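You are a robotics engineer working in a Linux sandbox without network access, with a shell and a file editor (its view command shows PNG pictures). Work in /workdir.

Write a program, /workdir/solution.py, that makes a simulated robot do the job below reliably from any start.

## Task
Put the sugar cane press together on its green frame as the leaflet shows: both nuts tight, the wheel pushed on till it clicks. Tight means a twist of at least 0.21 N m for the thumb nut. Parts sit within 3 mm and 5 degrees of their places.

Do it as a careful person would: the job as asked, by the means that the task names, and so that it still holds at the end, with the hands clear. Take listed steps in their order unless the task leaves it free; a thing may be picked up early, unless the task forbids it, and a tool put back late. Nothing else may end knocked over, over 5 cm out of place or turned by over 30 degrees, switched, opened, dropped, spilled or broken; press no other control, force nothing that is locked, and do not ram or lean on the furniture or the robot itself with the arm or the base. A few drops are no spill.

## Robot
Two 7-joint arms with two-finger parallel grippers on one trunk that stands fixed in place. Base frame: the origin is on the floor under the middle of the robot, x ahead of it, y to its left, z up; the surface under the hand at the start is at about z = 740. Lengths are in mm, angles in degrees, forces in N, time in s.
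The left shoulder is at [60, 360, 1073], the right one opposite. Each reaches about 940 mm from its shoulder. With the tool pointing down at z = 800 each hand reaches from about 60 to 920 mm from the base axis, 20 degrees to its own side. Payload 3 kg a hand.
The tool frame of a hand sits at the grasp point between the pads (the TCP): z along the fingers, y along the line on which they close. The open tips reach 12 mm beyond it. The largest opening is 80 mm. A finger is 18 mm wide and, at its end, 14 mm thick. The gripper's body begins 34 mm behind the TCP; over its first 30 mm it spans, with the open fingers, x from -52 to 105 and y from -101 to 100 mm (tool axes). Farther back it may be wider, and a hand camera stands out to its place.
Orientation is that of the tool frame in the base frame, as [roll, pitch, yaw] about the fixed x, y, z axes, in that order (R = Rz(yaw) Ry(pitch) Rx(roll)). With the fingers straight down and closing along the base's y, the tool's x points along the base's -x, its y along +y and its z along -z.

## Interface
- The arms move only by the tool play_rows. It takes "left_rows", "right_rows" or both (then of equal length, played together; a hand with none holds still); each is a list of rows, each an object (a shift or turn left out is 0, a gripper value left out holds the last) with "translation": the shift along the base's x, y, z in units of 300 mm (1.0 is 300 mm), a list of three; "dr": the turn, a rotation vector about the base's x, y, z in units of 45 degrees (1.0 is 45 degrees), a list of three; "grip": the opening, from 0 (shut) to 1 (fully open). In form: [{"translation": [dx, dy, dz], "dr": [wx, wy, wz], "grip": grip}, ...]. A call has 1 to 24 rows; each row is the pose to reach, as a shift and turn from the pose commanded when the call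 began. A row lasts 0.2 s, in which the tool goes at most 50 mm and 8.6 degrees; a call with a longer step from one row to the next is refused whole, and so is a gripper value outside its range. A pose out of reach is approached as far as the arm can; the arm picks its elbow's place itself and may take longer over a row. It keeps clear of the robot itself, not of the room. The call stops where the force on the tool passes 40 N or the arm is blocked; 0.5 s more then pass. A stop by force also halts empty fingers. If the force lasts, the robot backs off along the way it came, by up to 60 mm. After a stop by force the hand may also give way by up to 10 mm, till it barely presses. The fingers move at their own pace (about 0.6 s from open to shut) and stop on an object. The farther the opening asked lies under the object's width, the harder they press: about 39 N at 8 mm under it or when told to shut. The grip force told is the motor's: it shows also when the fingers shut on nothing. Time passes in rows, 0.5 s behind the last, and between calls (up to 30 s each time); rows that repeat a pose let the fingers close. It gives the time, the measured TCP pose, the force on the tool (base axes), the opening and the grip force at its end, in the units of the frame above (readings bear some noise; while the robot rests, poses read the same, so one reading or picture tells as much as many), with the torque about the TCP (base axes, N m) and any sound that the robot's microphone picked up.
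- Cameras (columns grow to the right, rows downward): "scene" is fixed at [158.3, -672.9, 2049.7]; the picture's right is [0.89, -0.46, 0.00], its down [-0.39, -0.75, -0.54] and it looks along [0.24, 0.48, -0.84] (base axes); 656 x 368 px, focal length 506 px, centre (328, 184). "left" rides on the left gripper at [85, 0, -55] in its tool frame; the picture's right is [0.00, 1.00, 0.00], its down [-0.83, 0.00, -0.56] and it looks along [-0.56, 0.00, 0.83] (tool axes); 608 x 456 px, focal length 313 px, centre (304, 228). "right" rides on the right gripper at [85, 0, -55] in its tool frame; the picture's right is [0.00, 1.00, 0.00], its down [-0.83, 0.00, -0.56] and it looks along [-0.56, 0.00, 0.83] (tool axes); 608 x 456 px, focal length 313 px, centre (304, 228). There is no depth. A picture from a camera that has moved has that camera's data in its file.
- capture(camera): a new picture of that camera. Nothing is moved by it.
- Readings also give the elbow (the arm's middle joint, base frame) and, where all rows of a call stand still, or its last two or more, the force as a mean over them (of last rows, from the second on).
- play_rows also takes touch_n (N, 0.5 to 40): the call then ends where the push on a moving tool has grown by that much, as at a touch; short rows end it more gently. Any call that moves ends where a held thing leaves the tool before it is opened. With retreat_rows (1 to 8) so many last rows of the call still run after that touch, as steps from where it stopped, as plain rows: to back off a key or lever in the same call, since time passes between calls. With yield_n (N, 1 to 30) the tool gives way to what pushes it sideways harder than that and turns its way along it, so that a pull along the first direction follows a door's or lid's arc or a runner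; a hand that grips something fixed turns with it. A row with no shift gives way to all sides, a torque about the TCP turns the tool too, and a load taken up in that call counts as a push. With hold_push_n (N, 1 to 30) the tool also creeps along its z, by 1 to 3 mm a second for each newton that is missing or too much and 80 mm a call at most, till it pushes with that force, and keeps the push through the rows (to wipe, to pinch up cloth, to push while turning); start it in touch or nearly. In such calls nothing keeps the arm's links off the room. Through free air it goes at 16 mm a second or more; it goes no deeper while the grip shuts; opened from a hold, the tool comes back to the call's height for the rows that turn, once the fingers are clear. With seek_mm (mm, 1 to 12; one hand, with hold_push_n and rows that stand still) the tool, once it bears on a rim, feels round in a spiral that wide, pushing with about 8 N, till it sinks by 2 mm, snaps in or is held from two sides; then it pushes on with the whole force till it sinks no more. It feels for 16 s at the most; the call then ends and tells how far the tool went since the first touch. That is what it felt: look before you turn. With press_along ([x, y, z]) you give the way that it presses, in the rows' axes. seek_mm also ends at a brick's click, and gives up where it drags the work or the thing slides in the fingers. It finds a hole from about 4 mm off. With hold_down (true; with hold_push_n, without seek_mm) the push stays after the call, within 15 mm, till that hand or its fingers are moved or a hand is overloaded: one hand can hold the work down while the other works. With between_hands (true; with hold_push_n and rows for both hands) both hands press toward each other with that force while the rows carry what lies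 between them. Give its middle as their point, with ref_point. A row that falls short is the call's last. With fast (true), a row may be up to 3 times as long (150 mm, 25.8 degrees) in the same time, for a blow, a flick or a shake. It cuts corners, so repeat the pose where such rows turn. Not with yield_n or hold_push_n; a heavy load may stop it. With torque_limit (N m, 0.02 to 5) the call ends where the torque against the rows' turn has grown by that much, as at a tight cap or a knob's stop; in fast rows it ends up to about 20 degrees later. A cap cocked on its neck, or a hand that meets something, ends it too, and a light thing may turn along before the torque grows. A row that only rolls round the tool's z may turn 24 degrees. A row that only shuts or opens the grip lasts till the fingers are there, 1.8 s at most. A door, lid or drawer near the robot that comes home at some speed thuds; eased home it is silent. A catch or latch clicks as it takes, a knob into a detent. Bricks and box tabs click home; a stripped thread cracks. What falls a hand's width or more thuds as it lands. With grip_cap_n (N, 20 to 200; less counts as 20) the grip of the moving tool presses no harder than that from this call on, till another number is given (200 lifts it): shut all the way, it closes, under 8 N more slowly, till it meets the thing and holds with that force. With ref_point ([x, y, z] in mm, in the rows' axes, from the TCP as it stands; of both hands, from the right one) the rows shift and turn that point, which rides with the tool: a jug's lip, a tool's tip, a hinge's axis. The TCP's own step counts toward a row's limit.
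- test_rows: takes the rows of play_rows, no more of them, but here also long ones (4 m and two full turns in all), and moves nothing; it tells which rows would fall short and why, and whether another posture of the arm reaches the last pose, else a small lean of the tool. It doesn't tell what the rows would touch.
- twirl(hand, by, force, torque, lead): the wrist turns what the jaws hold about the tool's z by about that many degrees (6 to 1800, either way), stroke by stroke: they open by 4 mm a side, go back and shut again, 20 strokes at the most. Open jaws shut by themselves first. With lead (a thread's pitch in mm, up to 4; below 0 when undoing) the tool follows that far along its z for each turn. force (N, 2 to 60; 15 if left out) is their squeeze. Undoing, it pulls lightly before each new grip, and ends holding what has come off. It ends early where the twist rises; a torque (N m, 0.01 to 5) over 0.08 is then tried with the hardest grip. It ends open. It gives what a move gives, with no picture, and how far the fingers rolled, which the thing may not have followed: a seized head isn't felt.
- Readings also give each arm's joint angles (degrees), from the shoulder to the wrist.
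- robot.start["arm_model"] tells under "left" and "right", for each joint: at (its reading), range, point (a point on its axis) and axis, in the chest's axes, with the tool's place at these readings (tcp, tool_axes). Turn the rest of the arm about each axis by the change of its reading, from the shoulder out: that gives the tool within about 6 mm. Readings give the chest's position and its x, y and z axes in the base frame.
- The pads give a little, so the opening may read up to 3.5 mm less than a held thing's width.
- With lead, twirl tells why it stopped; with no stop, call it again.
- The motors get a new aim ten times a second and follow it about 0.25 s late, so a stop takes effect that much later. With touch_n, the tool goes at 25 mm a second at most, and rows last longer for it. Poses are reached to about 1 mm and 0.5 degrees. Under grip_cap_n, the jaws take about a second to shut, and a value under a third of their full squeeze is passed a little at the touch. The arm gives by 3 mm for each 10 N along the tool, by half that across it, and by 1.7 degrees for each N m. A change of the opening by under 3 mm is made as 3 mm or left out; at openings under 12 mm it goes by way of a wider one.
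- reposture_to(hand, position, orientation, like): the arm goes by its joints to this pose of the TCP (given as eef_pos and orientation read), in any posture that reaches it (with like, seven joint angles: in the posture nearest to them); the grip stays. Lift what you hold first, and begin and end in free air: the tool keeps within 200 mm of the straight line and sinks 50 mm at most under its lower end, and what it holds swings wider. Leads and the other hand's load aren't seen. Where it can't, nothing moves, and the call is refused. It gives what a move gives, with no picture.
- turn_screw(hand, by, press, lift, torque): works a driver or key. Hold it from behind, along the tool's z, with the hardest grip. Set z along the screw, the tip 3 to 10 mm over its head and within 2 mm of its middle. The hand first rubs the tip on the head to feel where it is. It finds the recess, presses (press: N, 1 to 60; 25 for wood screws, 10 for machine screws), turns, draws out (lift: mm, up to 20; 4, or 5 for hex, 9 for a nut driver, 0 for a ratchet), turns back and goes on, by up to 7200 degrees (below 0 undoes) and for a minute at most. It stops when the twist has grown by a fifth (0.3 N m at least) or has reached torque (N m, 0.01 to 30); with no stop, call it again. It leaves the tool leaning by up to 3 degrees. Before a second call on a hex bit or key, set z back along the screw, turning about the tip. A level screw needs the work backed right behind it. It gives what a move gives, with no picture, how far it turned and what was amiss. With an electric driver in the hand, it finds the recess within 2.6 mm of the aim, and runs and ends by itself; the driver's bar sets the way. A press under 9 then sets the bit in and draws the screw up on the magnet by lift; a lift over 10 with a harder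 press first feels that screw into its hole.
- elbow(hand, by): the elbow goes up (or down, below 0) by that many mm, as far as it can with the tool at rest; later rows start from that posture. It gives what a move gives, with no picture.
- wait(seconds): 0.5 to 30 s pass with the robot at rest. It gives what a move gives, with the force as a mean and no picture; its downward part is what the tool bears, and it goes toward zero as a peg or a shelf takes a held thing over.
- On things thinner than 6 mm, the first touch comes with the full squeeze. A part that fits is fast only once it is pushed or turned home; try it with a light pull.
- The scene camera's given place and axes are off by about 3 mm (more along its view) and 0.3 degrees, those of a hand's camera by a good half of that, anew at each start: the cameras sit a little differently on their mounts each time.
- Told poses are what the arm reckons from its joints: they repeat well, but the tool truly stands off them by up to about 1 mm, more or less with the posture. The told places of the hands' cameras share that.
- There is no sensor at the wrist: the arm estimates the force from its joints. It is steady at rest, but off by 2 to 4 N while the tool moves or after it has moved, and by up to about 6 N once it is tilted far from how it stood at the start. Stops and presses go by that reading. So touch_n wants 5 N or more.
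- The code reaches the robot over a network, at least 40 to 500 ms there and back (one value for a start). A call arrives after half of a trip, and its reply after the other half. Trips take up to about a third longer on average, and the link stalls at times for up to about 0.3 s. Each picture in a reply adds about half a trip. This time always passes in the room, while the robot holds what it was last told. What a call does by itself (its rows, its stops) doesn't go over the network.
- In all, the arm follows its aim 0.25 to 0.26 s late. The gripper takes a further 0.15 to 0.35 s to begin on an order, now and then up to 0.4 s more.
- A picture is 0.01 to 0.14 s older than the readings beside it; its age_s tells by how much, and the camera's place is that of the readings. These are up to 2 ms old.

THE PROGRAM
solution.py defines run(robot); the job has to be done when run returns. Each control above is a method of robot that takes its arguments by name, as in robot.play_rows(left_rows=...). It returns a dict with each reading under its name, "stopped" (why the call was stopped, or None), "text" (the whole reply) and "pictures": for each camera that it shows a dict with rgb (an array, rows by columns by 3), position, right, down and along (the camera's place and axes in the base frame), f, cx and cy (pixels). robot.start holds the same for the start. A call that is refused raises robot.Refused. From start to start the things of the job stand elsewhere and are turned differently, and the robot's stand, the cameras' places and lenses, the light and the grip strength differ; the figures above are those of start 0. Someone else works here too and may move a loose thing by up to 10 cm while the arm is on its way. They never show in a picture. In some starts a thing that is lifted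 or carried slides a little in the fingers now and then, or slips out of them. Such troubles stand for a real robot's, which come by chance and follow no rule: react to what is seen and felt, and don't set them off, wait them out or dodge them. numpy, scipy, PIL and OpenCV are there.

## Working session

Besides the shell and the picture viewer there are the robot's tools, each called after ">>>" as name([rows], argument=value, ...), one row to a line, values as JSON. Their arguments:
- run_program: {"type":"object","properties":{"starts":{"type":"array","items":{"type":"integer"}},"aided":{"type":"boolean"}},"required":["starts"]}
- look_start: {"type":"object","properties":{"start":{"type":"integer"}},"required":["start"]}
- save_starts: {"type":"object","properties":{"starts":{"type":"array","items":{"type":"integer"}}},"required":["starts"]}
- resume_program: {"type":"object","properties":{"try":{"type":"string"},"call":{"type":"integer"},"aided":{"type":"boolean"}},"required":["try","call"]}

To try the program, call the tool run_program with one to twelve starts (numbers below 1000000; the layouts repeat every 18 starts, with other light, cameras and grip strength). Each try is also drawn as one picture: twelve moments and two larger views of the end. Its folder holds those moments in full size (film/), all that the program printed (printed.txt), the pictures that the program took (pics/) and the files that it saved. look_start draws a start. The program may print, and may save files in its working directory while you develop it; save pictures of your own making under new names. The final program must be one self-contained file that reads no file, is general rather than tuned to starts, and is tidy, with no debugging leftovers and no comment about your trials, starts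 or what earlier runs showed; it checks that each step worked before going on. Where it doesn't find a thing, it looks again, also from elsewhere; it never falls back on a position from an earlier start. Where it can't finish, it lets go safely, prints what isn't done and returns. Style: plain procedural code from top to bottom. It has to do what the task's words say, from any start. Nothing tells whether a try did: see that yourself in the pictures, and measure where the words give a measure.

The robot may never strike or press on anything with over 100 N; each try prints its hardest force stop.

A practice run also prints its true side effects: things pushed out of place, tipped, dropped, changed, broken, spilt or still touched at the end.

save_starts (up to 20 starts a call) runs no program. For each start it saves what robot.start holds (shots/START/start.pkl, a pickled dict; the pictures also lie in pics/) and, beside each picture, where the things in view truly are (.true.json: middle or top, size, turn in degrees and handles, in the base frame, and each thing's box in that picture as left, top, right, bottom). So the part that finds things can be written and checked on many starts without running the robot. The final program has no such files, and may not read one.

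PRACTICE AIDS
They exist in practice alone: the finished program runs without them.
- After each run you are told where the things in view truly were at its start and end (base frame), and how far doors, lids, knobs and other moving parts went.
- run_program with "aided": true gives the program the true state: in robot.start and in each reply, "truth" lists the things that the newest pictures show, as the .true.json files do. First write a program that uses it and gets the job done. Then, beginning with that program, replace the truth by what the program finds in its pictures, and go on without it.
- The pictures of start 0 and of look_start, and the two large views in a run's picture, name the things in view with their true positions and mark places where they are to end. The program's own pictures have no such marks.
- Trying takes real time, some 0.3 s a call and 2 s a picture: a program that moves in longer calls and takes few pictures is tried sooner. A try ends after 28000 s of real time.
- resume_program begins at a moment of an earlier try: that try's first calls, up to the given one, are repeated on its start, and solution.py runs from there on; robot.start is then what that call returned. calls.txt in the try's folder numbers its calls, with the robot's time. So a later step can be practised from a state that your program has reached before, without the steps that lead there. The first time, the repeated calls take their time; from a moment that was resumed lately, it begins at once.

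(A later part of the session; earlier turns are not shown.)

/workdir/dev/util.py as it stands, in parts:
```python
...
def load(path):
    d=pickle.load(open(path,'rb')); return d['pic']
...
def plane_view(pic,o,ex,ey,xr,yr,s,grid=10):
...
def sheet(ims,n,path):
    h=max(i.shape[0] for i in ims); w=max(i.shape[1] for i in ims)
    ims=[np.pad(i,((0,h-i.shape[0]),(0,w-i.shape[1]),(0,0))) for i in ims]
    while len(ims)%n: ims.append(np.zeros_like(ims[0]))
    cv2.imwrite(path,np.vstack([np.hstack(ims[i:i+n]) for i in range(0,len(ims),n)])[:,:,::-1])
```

View /workdir/pics/a.png

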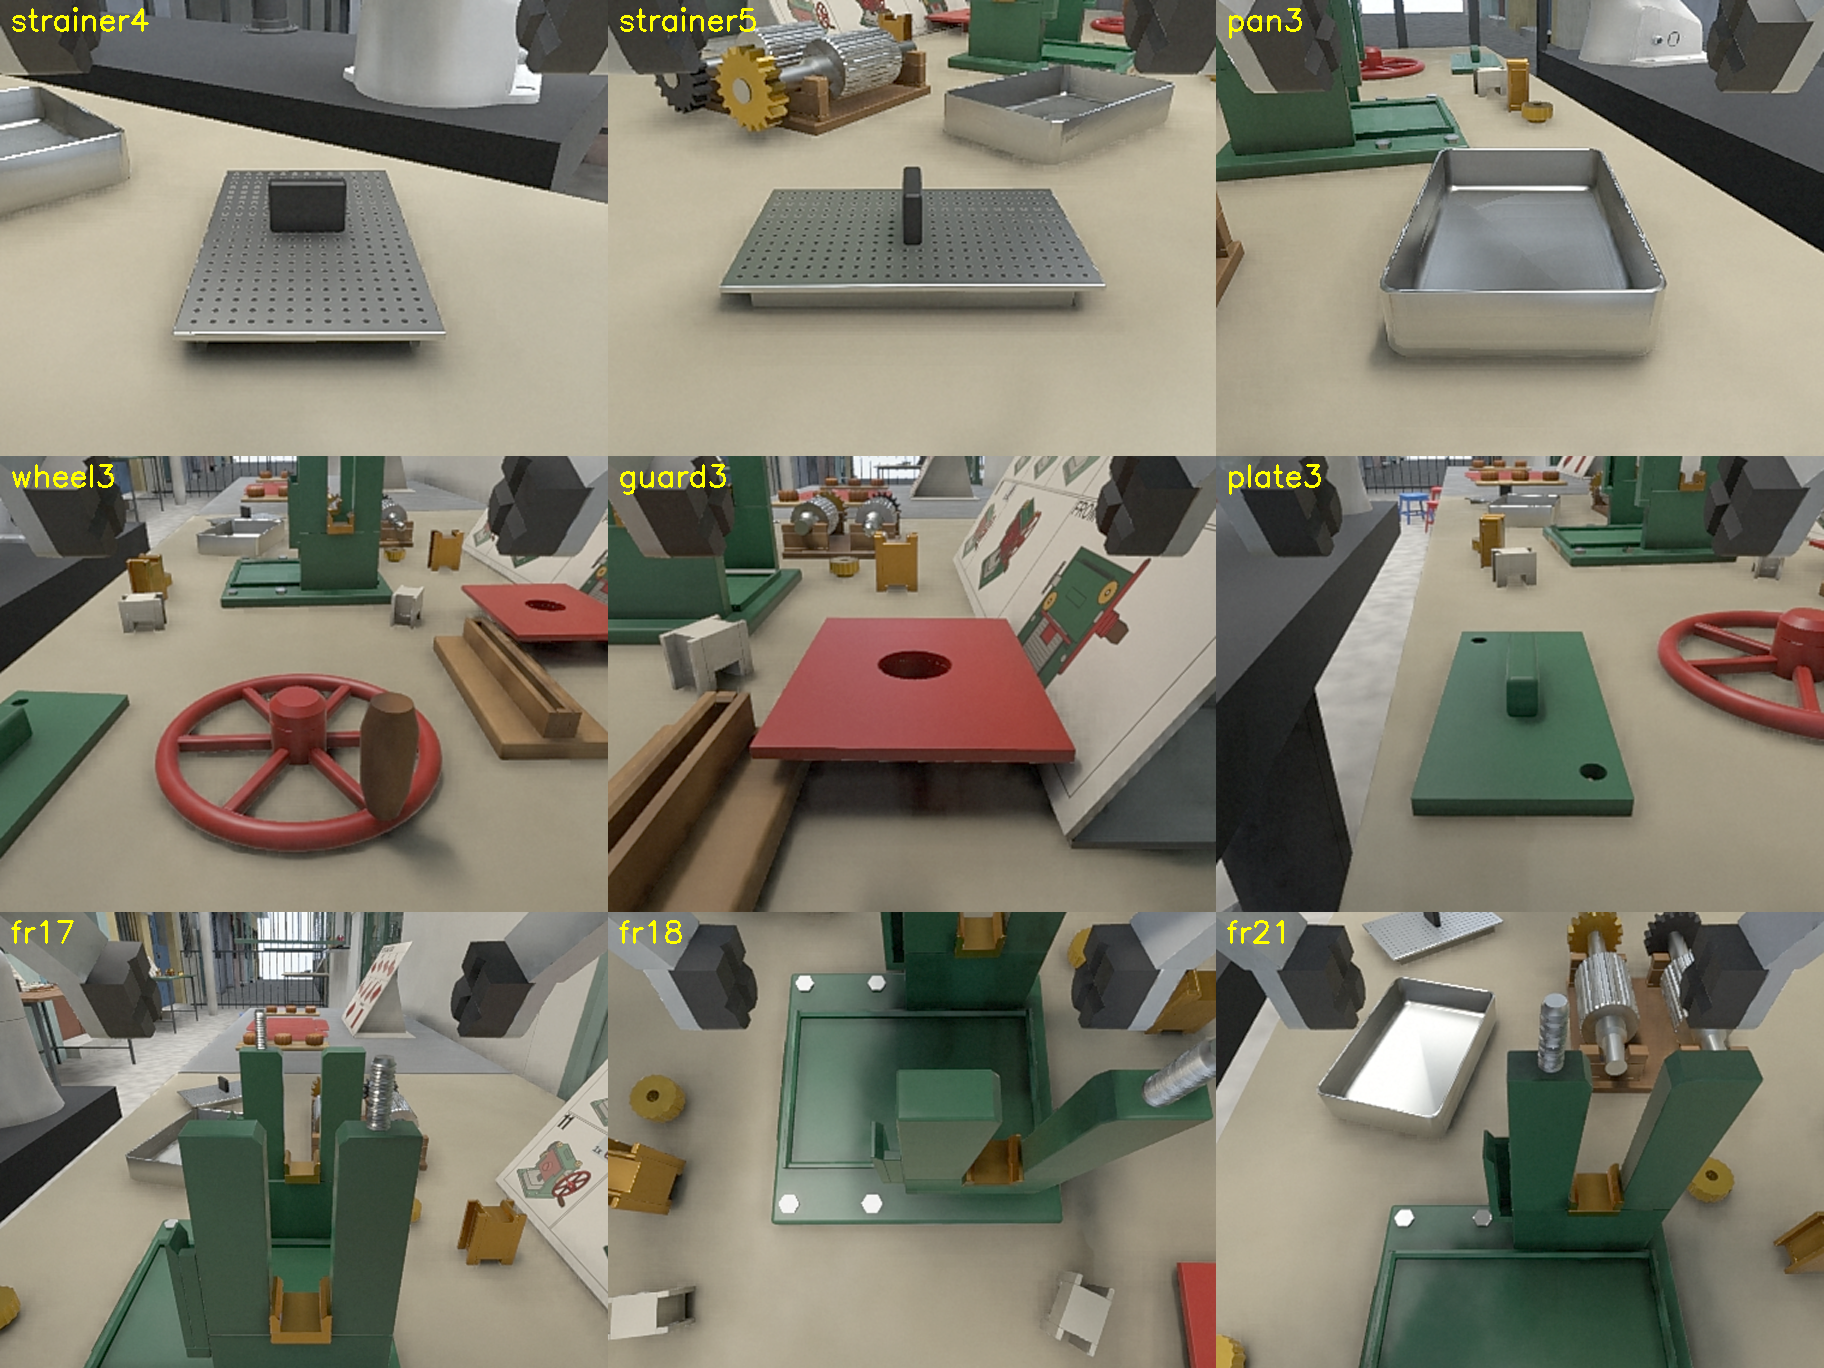

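```bash
mkdir -p /workdir/src && cd /workdir && cat > src/10_geometry.py <<'E'
import itertools

import cv2
import numpy as np
from scipy.spatial import ConvexHull
from scipy.spatial.transform import Rotation


# ---------------------------------------------------------------- poses (4 x 4 matrices, mm and degrees)

def shift(x=0.0, y=0.0, z=0.0):
    pose = np.eye(4)
    pose[:3, 3] = x, y, z
    return pose


def turn(x=0.0, y=0.0, z=0.0):
    """The turn by the rotation vector (x, y, z)."""
    pose = np.eye(4)
    pose[:3, :3] = cv2.Rodrigues(np.radians([x, y, z]).astype(float))[0]
    return pose


def inverse(pose):
    back = np.eye(4)
    back[:3, :3] = pose[:3, :3].T
    back[:3, 3] = -pose[:3, :3].T @ pose[:3, 3]
    return back


def apply(pose, points):
    return np.asarray(points, float) @ pose[:3, :3].T + pose[:3, 3]


def turn_vector(pose):
    return Rotation.from_matrix(pose[:3, :3]).as_rotvec(degrees=True)


def apart(a, b):
    """How far two poses are apart: (mm, degrees)."""
    return np.linalg.norm(a[:3, 3] - b[:3, 3]), np.linalg.norm(turn_vector(inverse(a) @ b))


def heading(pose):
    return np.degrees(np.arctan2(pose[1, 0], pose[0, 0]))


def unit(vectors):
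    return vectors / (np.linalg.norm(vectors, axis=-1, keepdims=True) + 1e-12)


# ---------------------------------------------------------------- shapes: unions of convex solids

def box(xs, ys, zs):
    return np.array(list(itertools.product(xs, ys, zs)), float)


def lathe(profile, axis=2, at=(0, 0, 0), sides=24):
    """Corner points of a convex turned solid; the profile lists (radius, place along the axis)."""
    angles = np.arange(sides) * 2 * np.pi / sides
    rings = [np.c_[r * np.cos(angles), r * np.sin(angles), np.full(sides, h)] for r, h in profile]
    return np.roll(np.vstack(rings), axis + 1, axis=1) + at


def circle(radius, at, axis=2, facing=1, count=20):
    """Edge samples of a hole's rim on a face, as rows of point, tangent and the two face normals."""
    out = lathe([(1, 0)], axis, sides=count)
    normal = np.tile(np.eye(3)[axis] * facing, (count, 1))
    return np.hstack([out * radius + at, np.cross(normal, out), normal, normal])


def planes_of(points):
    planes = ConvexHull(points).equations
    return planes[np.unique(planes.round(4) + 0.0, axis=0, return_index=True)[1]]


def depth_in(solids, points):
    """For each point, how deep it lies in the solid that it is deepest in (below 0: outside all)."""
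    return np.max([-(points @ s[:, :3].T + s[:, 3]).max(1) for s in solids], axis=0)


def hull_edges(points, spacing):
    hull = ConvexHull(points)
    normals, rows = hull.equations[:, :3], []
    for i, neighbours in enumerate(hull.neighbors):
        for k, j in enumerate(neighbours):
            if j > i and normals[i] @ normals[j] < 0.9999:
                a, b = points[np.delete(hull.simplices[i], k)]
                count = max(1, round(np.linalg.norm(b - a) / spacing))
                along = (np.arange(count)[:, None] + 0.5) / count
                rows.append(np.hstack([a + along * (b - a), np.tile(np.r_[unit(b - a), normals[i], normals[j]], (count, 1))]))
    return np.vstack(rows)


def shape(pieces, spacing=3.0, marks=()):
    """A thing's model: its convex pieces, and samples of the edges that a camera can see on it."""
    solids = [planes_of(p) for p in pieces]
    edges = np.vstack([hull_edges(p, spacing) for p in pieces])
    point, first, second = edges[:, :3], edges[:, 6:9], edges[:, 9:]
    keep = depth_in(solids, point + 0.1 * unit(first + second)) < 0.05
    for face, other in ((first, second), (second, first)):
        onward = point + 0.4 * unit(other - face * (face * other).sum(1, keepdims=True))
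        keep &= (depth_in(solids, onward - 0.02 * face) < 0) | (depth_in(solids, onward + 0.02 * face) > 0)
    edges = np.vstack([edges[keep], *marks])
    bend = (edges[:, 6:9] * edges[:, 9:]).sum(1)
    return dict(pieces=pieces, solids=solids, edges=edges, sharp=(bend < 0.8) | (bend > 0.99999))
E
cat > src/30_fit.py <<'E'


# ---------------------------------------------------------------- fitting shapes to pictures

def project(view, points):
    local = apply(inverse(view["pose"]), points)
    return local[..., :2] / np.maximum(local[..., 2:], 1.0) * view["f"] + view["centre"]


def sample(image, pixels):
    """The image's values at these pixels, which are given as rows x columns x 2."""
    return cv2.remap(image, pixels.astype(np.float32), None, cv2.INTER_LINEAR, borderMode=cv2.BORDER_REPLICATE)


def hidden(model, eye, points):
    """Which points the model hides from the eye (all in the model's axes)."""
    covered = np.zeros(len(points), bool)
    for solid in model["solids"]:
        at_point = points @ solid[:, :3].T + solid[:, 3] + 0.3
        change = solid[:, :3] @ eye + solid[:, 3] + 0.3 - at_point
        cross = -at_point / np.where(np.abs(change) < 1e-9, 1e-9, change)
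        covered |= np.where(change < 0, cross, 0).max(1).clip(0) < np.where(change >= 0, cross, 1).min(1).clip(None, 1)
    return covered


def visible_edges(model, pose, view, others=()):
    """Points and tangents of the model's edges that the view shows; others lists (model, pose) that may hide them."""
    edges, eye = model["edges"], apply(inverse(pose), view["pose"][:3, 3])
    ray = unit(eye - edges[:, :3])
    first, second = (ray * edges[:, 6:9]).sum(1), (ray * edges[:, 9:]).sum(1)
    shown = np.where(model["sharp"], np.maximum(first, second) > 0.05, first * second < 0)
    edges = edges[shown & (np.abs((ray * edges[:, 3:6]).sum(1)) < 0.97)]
    pixels = project(view, apply(pose, edges[:, :3])).round().astype(int)
    height, width = view["blind"].shape
    inside = ((pixels > 3) & (pixels < (width - 4, height - 4))).all(1)
    edges = edges[inside][view["blind"][pixels[inside, 1], pixels[inside, 0]] == 0]
    for other, other_pose in [(model, pose), *others]:
        to_other = inverse(other_pose)
        edges = edges[~hidden(other, apply(to_other, view["pose"][:3, 3]), apply(to_other @ pose, edges[:, :3]))]
    return edges[:, :3], edges[:, 3:6]


def match_edges(view, pose, points, tangents, reach):
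    """Looks across each edge point for the picture's nearest clear edge: pixels, normals, offsets, strengths."""
    pixels = project(view, apply(pose, points))
    along = unit(project(view, apply(pose, points + 0.5 * tangents)) - pixels)
    normals = np.c_[-along[:, 1], along[:, 0]]
    steps = np.arange(-reach - 1.5, reach + 1.51, 0.5)
    line = pixels[:, None] + steps[None, :, None] * normals[:, None]
    colours = sum(sample(view["tone"], line + side * along[:, None]) for side in (-1.3, 0, 1.3)) / 3
    slope = np.linalg.norm(colours[:, 4:] - colours[:, :-4], axis=2)
    steps, left, middle, right = steps[3:-3], slope[:, :-2], slope[:, 1:-1], slope[:, 2:]
    merit = np.where((middle >= left) & (middle > right), middle / (middle + 25), 0) * np.exp(-(steps / reach) ** 2)
    row, best = np.arange(len(points)), merit.argmax(1)
    left, middle, right = left[row, best], middle[row, best], right[row, best]
    offsets = steps[best] + (0.25 * (right - left) / np.maximum(2 * middle - left - right, 1e-3)).clip(-0.5, 0.5)
    return pixels, normals, offsets, np.where(merit[row, best] > 0, middle ** 2 / (middle ** 2 + 12 ** 2), 0)


def pixel_rates(view, pose, points, normals):
    """How the points move along their normals in the picture, per mm and degree of the model's own motion."""
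    to_camera = inverse(view["pose"]) @ pose
    local = apply(to_camera, points)
    rate = np.c_[normals, -(normals * local[:, :2]).sum(1) / local[:, 2]] * view["f"] / local[:, 2:] @ to_camera[:3, :3]
    return np.hstack([rate, np.radians(np.cross(points, rate))])


def fit(model, pose, views, freedom, reaches=(6, 4, 3, 2, 1.5), others=()):
    """Lays the model's edges on those of the pictures. freedom tells how far the pose may be off, along and about
    the model's axes. Gives the pose and the share of edge points that found an edge."""
    first_pose, stiffness, share = pose, 1 / np.maximum(freedom, 1e-4) ** 2, 0.0
    for reach in reaches:
        rates, offsets, strengths = [], [], []
        for view in views:
            points, tangents = visible_edges(model, pose, view, others)
            if len(points):
                _, normals, offset, strength = match_edges(view, pose, points, tangents, reach)
                rates.append(pixel_rates(view, pose, points, normals))
                offsets.append(offset)
                strengths.append(strength)
        if sum(map(len, offsets)) < 12:
            return pose, 0.0
        rates, offsets, strengths = np.vstack(rates), np.hstack(offsets), np.hstack(strengths)
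        gone = inverse(first_pose) @ pose
        gone, step = np.r_[gone[:3, 3], turn_vector(gone)], np.zeros(6)
        for width in (1.0, 0.6, 0.4, 0.3, 0.3):
            weights = strengths / (1 + ((offsets - rates @ step) / (width * reach)) ** 2) ** 2 / 2
            step = np.linalg.solve(rates.T * weights @ rates + np.diag(stiffness), rates.T * weights @ offsets - stiffness * gone)
        pose = pose @ shift(*step[:3]) @ turn(*step[3:])
        share = np.mean(strengths * np.exp(-(offsets - rates @ step) ** 2))
    return pose, share
E
cat > dev/dv.py <<'E'
import sys,glob,pickle,json,time
sys.path.insert(0,'/workdir/dev')
from util import sheet, plane_view, load
for f in ['10_geometry.py','30_fit.py']: exec(open('/workdir/src/'+f).read())
def mkview(pic):
    P=np.eye(4); R=np.c_[pic['right'],pic['down'],pic['along']]; u,_,vt=np.linalg.svd(R); P[:3,:3]=u@vt; P[:3,3]=pic['position']
    rgb=pic['rgb']
    tone=cv2.GaussianBlur((255*(rgb/255.)**0.7).astype(np.float32),(0,0),0.6)
    blind=np.zeros(rgb.shape[:2],np.uint8)
    blind[312:,:195]=1; blind[312:,413:]=1
    return dict(pose=P,f=pic['f'],centre=np.array([pic['cx'],pic['cy']])-0.5,rgb=rgb,tone=tone,blind=blind)
def overlay(view,items,size=600,margin=15,gamma=0.7,crop=None):
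    px=[]
    for m,T in items:
        p,t=visible_edges(m,T,view,[i for i in items if i[0] is not m or i[1] is not T]); px.append(project(view,apply(T,p)))
    allp=np.vstack(px)
    if len(allp)==0: return np.zeros((10,10,3),np.uint8)
    lo=np.maximum(allp.min(0)-margin,0).astype(int); hi=np.minimum(allp.max(0)+margin,view['rgb'].shape[1::-1]).astype(int)
    if crop is not None: lo,hi=np.array(crop[:2]),np.array(crop[2:])
    s=size/max(hi-lo)
    im=cv2.resize((255*(view['rgb'][lo[1]:hi[1],lo[0]:hi[0]]/255.)**gamma).astype(np.uint8),None,fx=s,fy=s,interpolation=cv2.INTER_CUBIC)
    cols=[(255,0,255),(0,255,255),(255,255,0),(0,0,255)]
    for k,q in enumerate(px):
        for u,v in (q-lo+0.5)*s-0.5: cv2.circle(im,(int(round(u)),int(round(v))),1,cols[k%4],-1)
    return cv2.rotate(im,cv2.ROTATE_180)
def fit_dims(build,dims,free,pose,views,pose_free,reaches=(4,3,2,2,1.5,1.5),cam=False,perview=0.5,quiet=False):
    """joint fit of dimensions, pose, camera mount and small per-view shifts"""
    from scipy.spatial import cKDTree
    dims=dict(dims); views=[dict(v) for v in views]; nd=len(free); nv=len(views)
    tot=np.zeros(12+nd+3*nv); mount=np.zeros(6)
    for reach in reaches:
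        m=build(dims); ms=[build({**dims,k:dims[k]+0.01}) for k in free]
        trees=[cKDTree(x['edges'][:,:3]) for x in ms]
        A=[];b=[];w=[]
        for i,v in enumerate(views):
            p,t=visible_edges(m,pose,v)
            if not len(p): continue
            px,n,off,st=match_edges(v,pose,p,t,reach)
            J=np.zeros((len(p),12+nd+3*nv)); J[:,:6]=pixel_rates(v,pose,p,n)
            pc=apply(inverse(v['pose'])@pose,p)
            J[:,6:12]=-pixel_rates(v,v['pose'],pc,n)
            J[:,12+nd+3*i:15+nd+3*i]=J[:,6:9]
            for k in range(nd):
                d,ix=trees[k].query(p); dp=(ms[k]['edges'][ix,:3]-p)/0.01; dp[d>0.05]=0
                J[:,12+k]=(J[:,:3]*dp).sum(1)
            A.append(J);b.append(off);w.append(st)
        A=np.vstack(A);b=np.hstack(b);w=np.hstack(w)
        sig=np.r_[np.maximum(pose_free,1e-4),[2,2,2,.2,.2,.2] if cam else [1e-4]*6,[3]*nd,[max(perview,1e-4)]*(3*nv)]
        x=np.zeros(A.shape[1])
        for width in (1,.6,.4,.3,.3):
            W=w/(1+((b-A@x)/(width*reach))**2)**2/2
            H=A.T*W@A+np.diag(1/sig**2)
            x=np.linalg.solve(H,A.T*W@b-tot/sig**2)
        tot+=x
        pose=pose@shift(*x[:3])@turn(*x[3:6])
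        for k in range(nd): dims[free[k]]+=x[12+k]
        for i,v in enumerate(views): v['pose']=v['pose']@shift(*(x[6:9]+x[12+nd+3*i:15+nd+3*i]))@turn(*x[9:12])
    sd=np.sqrt(np.diag(np.linalg.inv(H)))
    if not quiet:
        print('pose',pose[:3,3].round(2),turn_vector(pose).round(2),'share',np.mean(w*np.exp(-(b-A@x)**2)).round(2),'mount',tot[6:12].round(2), 'perview rms',tot[12+nd:].std().round(2))
        print(', '.join(f'{k}={dims[k]:.2f}({sd[12+i]:.2f})' for i,k in enumerate(free)))
    return dims,pose,views
E
cat > dev/m_frame.py <<'E'
exec(open('/workdir/dev/dv.py').read())
def build(d):
    g=type('D',(),d)
    P=[box((g.bx0,g.bx1),(-g.by,g.by),(0,g.bz))]
    for s in (1,-1):
        P.append(box((g.rx0-g.rw,g.rx1+g.rw),(s*g.ry,s*(g.ry+g.rw)),(g.bz,g.rz)))
        P.append(box((-g.px,g.px),(s*g.py0,s*g.py1),(g.bz,g.sz)))
        for t in (1,-1):
            P.append(np.vstack([box((t*g.sx,t*g.px),(s*g.py0,s*g.py1),(g.sz,g.pz-g.ch)),box((t*(g.sx+g.ch),t*g.px),(s*g.py0,s*g.py1),(g.pz,))]))
        P.append(lathe([(g.sr,g.pz),(g.sr,g.st)],at=(-s*g.stx,s*g.sty,0),sides=16))
        P.append(box((-g.sx,g.sx),(s*g.ly0,s*g.ly1),(g.sz,g.lz)))
        for t in (1,-1): P.append(box((t*g.lx,t*g.sx),(s*g.ly0,s*g.ly1),(g.lz,g.lt)))
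        P.append(box((g.cx0,g.cx1),(s*g.cy0,s*g.cy1),(g.cz0,g.cz1)))
        P.append(box((g.cx1,-g.px),(s*g.cy2,s*g.cy1),(g.cz0,g.cz1)))
        for x in (g.h0,g.h1): P.append(lathe([(g.hr,g.bz),(g.hr,g.hz)],at=(x,s*g.hy,0),sides=6))
    P.append(box((g.rx0-g.rw,g.rx0),(-g.ry,g.ry),(g.bz,g.rz)))
    P.append(box((g.rx1,g.rx1+g.rw),(-g.ry,g.ry),(g.bz,g.rz)))
    return shape(P,3)
dims=dict(bx0=-124,bx1=51,by=87,bz=12,rx0=-116,rx1=38,ry=51,rw=3,rz=17,px=35,py0=57,py1=71,sx=11,sz=82,pz=168,ch=3,sr=4,st=192,stx=23,sty=64,ly0=54,ly1=74,lz=88,lx=8,lt=98,cx0=-45,cx1=-42,cy0=57,cy1=71,cy2=67,cz0=68,cz1=122,h0=-115,h1=-65,hy=77,hr=6.5,hz=15)
views=[mkview(load(f'/workdir/runs/004_start1/fr{i}.pkl')) for i in range(17) if i!=10]+[mkview(load(f'/workdir/runs/005_start1/fr{i}.pkl')) for i in range(17,22)]
pose=shift(517,-11,740)
if __name__=='__main__':
    dims,pose,views=fit_dims(build,dims,list(dims),pose,views,[5,5,1e-4,1e-4,1e-4,3],reaches=(6,5,4,3,3,2,2,1.5,1.5),cam=True,perview=0.4)
    pickle.dump((dims,pose),open('/workdir/dev/frame.pkl','wb'))
    m=build(dims)
    sheet([overlay(views[i],[(m,pose)],900) for i in (2,16,17,20)],2,'/workdir/pics/a.png')
E
time python3 dev/m_frame.py
```

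```text
pose [514.88  -9.64 740.  ] [-0.   -0.    0.09] share 0.64 mount [ 0.08  1.25  1.45 -0.08  0.12  0.06] perview rms 0.22
bx0=-121.88(0.18), bx1=55.96(0.12), by=87.79(0.13), bz=9.39(0.27), rx0=-113.96(0.17), rx1=43.11(0.12), ry=52.47(0.09), rw=0.12(0.07), rz=12.79(0.23), px=39.74(0.06), py0=56.33(0.08), py1=69.74(0.10), sx=12.63(0.04), sz=76.32(0.40), pz=164.10(0.26), ch=2.98(0.11), sr=2.56(0.06), st=191.15(0.31), stx=24.32(0.09), sty=63.53(0.12), ly0=52.46(0.15), ly1=73.36(0.17), lz=83.88(0.44), lx=10.31(0.11), lt=95.18(0.51), cx0=-39.93(0.10), cx1=-39.87(0.09), cy0=56.28(0.12), cy1=69.33(0.17), cy2=66.80(0.84), cz0=69.40(0.75), cz1=121.27(0.49), h0=-110.01(0.19), h1=-59.91(0.14), hy=76.18(0.14), hr=6.19(0.07), hz=15.11(0.30)
real	0m27.082s
user	0m28.255s
sys	0m0.448s
```

View /workdir/pics/a.png

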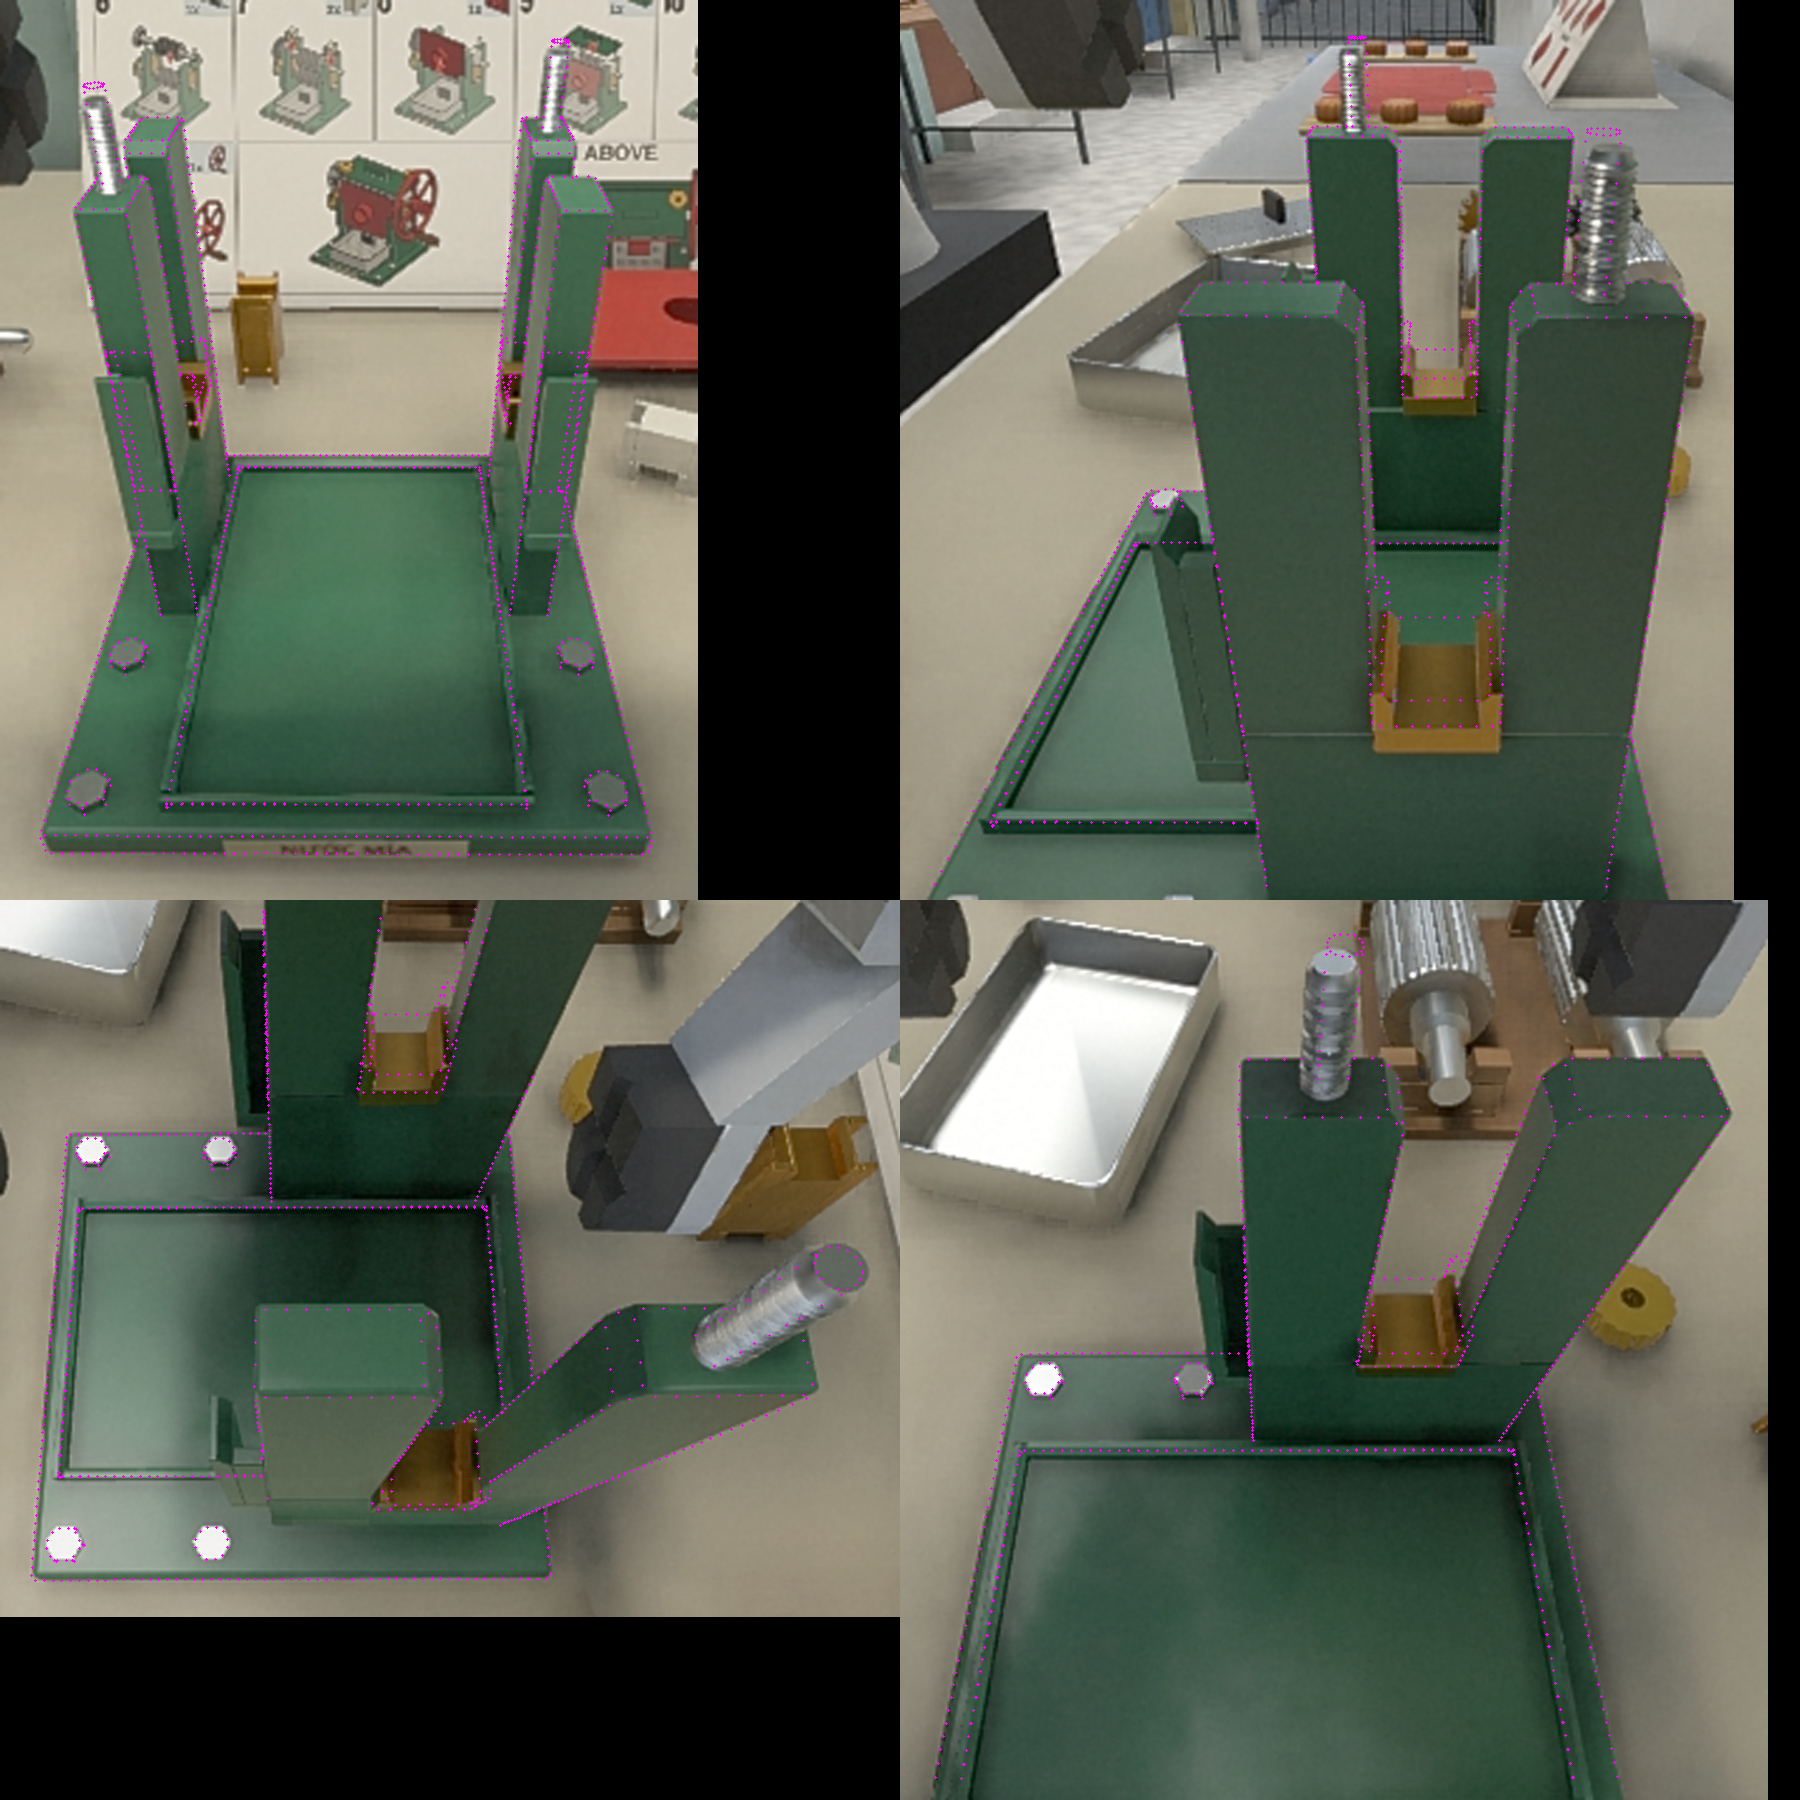

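```bash
cd /workdir && cat >> dev/dv.py <<'E'
def topic(v):
    P=v['pose']; return dict(position=P[:3,3],right=P[:3,0],down=P[:3,1],along=P[:3,2],f=v['f'],cx=v['centre'][0]+0.5,cy=v['centre'][1]+0.5,rgb=(255*(v['rgb']/255.)**0.6).astype(np.uint8))
def pv(v,T,o,ex,ey,xr,yr,s,grid=5): return plane_view(topic(v),apply(T,o),T[:3,:3]@np.array(ex,float),T[:3,:3]@np.array(ey,float),xr,yr,s,grid)
MR=shift(0.08,1.25,1.45)@turn(-0.08,0.12,0.06)
def V(run,name,mount=MR):
    v=mkview(load(glob.glob(f'/workdir/runs/{run:03d}_*/{name}.pkl')[0])); v['pose']=v['pose']@mount; return v
E
python3 - <<'E'
exec(open('/workdir/dev/dv.py').read())
dims,T=pickle.load(open('/workdir/dev/frame.pkl','rb'))
ims=[pv(V(4,'fr5'),T,[0,-70,0],[1,0,0],[0,0,1],(-60,20),(50,130),7.5),
pv(V(4,'fr2'),T,[-51,0,0],[0,-1,0],[0,0,1],(30,90),(50,130),7.5),
pv(V(5,'fr17'),T,[0,-63.5,0],[1,0,0],[0,0,1],(-20,50),(120,200),7.5),
pv(V(5,'fr18'),T,[0,0,121],[1,0,0],[0,1,0],(-60,-20),(-80,-45),15),
pv(V(5,'fr21'),T,[0,56.5,0],[1,0,0],[0,0,1],(-60,20),(50,130),7.5),
pv(V(5,'fr20'),T,[0,0,121],[1,0,0],[0,1,0],(-60,-20),(45,80),15)]
sheet(ims,3,'pics/a.png')
E
```

```text
(no output)
```

View /workdir/pics/a.png

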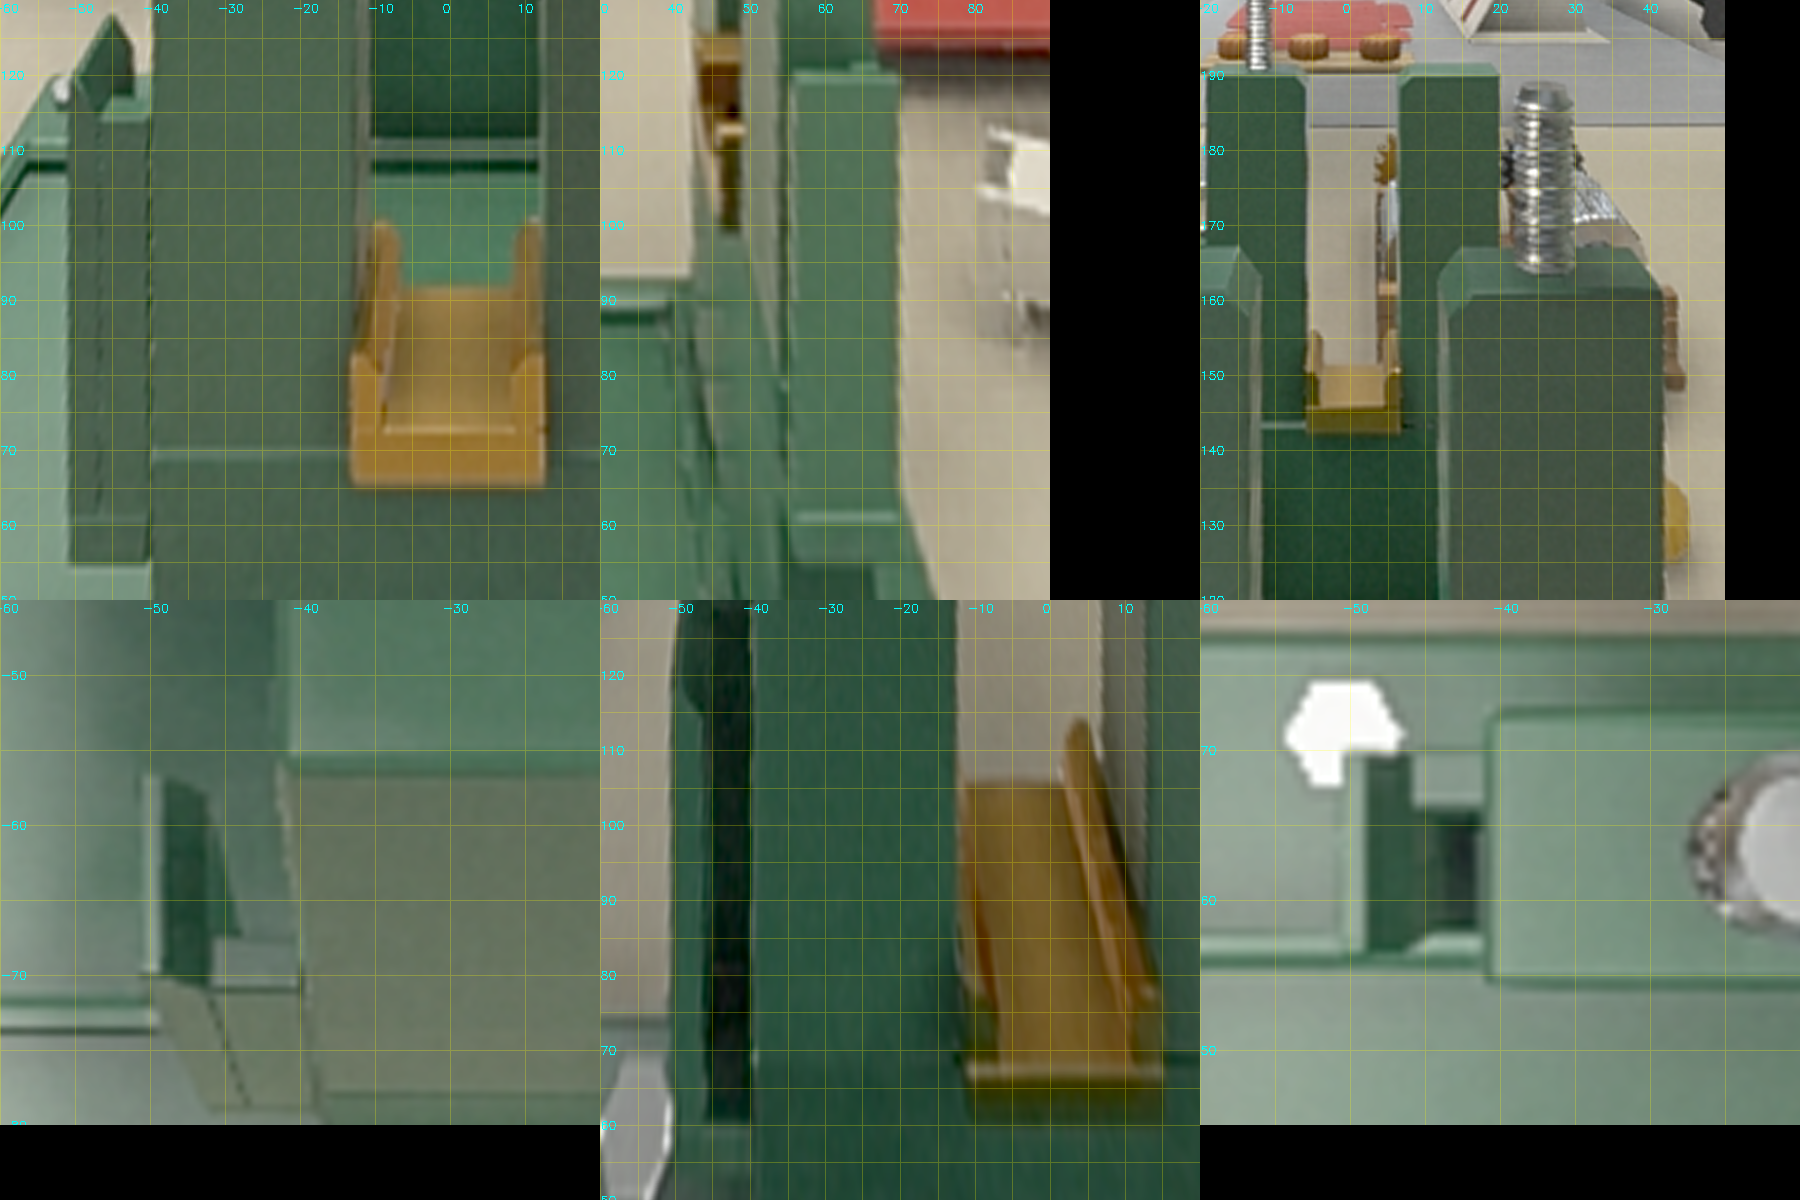

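```bash
cd /workdir && python3 - <<'E'
s=open('dev/m_frame.py').read()
s=s.replace("P.append(lathe([(g.sr,g.pz),(g.sr,g.st)],at","P.append(lathe([(g.sr,g.pz),(g.sr,g.st-1.5),(g.sr-1.2,g.st)],at")
s=s.replace("P.append(box((g.cx1,-g.px),(s*g.cy2,s*g.cy1),(g.cz0,g.cz1)))","P.append(box((g.cx1,-g.px),(s*g.cy2,s*g.cy1),(g.cz0,g.cz2)))")
s=s.replace("P.append(box((g.cx0,g.cx1),(s*g.cy0,s*g.cy1),(g.cz0,g.cz1)))","P.append(np.vstack([box((g.cx0,g.cx1),(s*g.cy0,s*g.cy1),(g.cz0,g.cz2)),box((g.cx0,g.cx0+1.2),(s*g.cy0,s*g.cy1),(g.cz1,))]))")
import re
s=re.sub(r"dims=dict\(.*\)\n","dims=dict(bx0=-122,bx1=56,by=88,bz=10,rx0=-113,rx1=41,ry=50.5,rw=3,rz=14,px=40,py0=56,py1=70,sx=12.6,sz=69.5,pz=164,ch=3,sr=4,st=188,stx=26,sty=63,ly0=52.5,ly1=73.5,lz=76,lx=8.5,lt=85,cx0=-50.5,cx1=-46,cy0=56,cy1=70,cy2=66,cz0=55,cz1=120,cz2=115,h0=-110,h1=-60,hy=76,hr=6.2,hz=15)\n",s)
s=s.replace("shift(517,-11,740)","shift(514.9,-9.6,740)").replace("(6,5,4,3,3,2,2,1.5,1.5)","(3,2,2,1.5,1.5)").replace("for i in (2,16,17,20)],2","for i in (2,7)],2")
open('dev/m_frame.py','w').write(s)
E
python3 dev/m_frame.py
python3 - <<'E'
exec(open('/workdir/dev/dv.py').read())
I=lambda x,y,z,a: shift(x,y,z)@turn(z=a)
ims=[pv(V(4,'bronze0'),I(317,-72,740,-11),[-10.5,0,0],[0,-1,0],[0,0,1],(-25,25),(-5,55),10),
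pv(V(4,'bronze1'),I(317,-72,740,-11),[0,0,48],[0,-1,0],[1,0,0],(-25,25),(-20,20),12),
pv(V(4,'nylon2'),I(331,-146,740,97),[10.5,0,0],[0,1,0],[0,0,1],(-25,25),(-5,40),12),
pv(V(4,'nylon1'),I(331,-146,740,97),[0,0,29],[0,1,0],[1,0,0],(-25,25),(-20,20),12),
pv(V(4,'guard1'),I(677,-186,740,89),[0,0,26.5],[1,0,0],[0,1,0],(-75,75),(-60,60),4,10),
pv(V(4,'plate1'),I(311,-362,740,-97),[0,0,8],[1,0,0],[0,1,0],(-85,85),(-50,50),3.5,10)]
sheet(ims,3,'pics/b.png')
ims=[pv(V(4,'rollers1',np.eye(4)),I(631,260,776,-91),[0,0,0],[1,0,0],[0,1,0],(-115,115),(-110,40),5.5,10),
pv(V(5,'wheel3'),I(468,-347,740,0),[0,0,0],[1,0,0],[0,0,1],(-40,40),(-10,60),7,5)]
sheet(ims,2,'pics/c.png')
E
```

```text
pose [514.88  -9.62 740.  ] [-0.   -0.    0.12] share 0.68 mount [ 0.    0.91  2.28 -0.11  0.14  0.03] perview rms 0.18
bx0=-121.47(0.18), bx1=55.69(0.12), by=87.54(0.13), bz=9.50(0.28), rx0=-112.82(0.16), rx1=40.96(0.11), ry=49.83(0.09), rw=2.34(0.06), rz=16.66(0.23), px=39.64(0.06), py0=56.27(0.08), py1=69.72(0.10), sx=12.64(0.04), sz=68.98(0.30), pz=163.46(0.25), ch=2.92(0.11), sr=4.09(0.04), st=187.97(0.28), stx=25.99(0.06), sty=62.98(0.10), ly0=52.52(0.11), ly1=73.51(0.14), lz=75.53(0.27), lx=8.48(0.07), lt=84.76(0.32), cx0=-50.66(0.08), cx1=-46.28(0.10), cy0=56.31(0.12), cy1=69.87(0.12), cy2=66.09(0.20), cz0=54.21(0.40), cz1=118.61(0.30), cz2=113.56(0.30), h0=-109.87(0.18), h1=-59.81(0.13), hy=76.06(0.13), hr=6.20(0.06), hz=14.79(0.27)
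```

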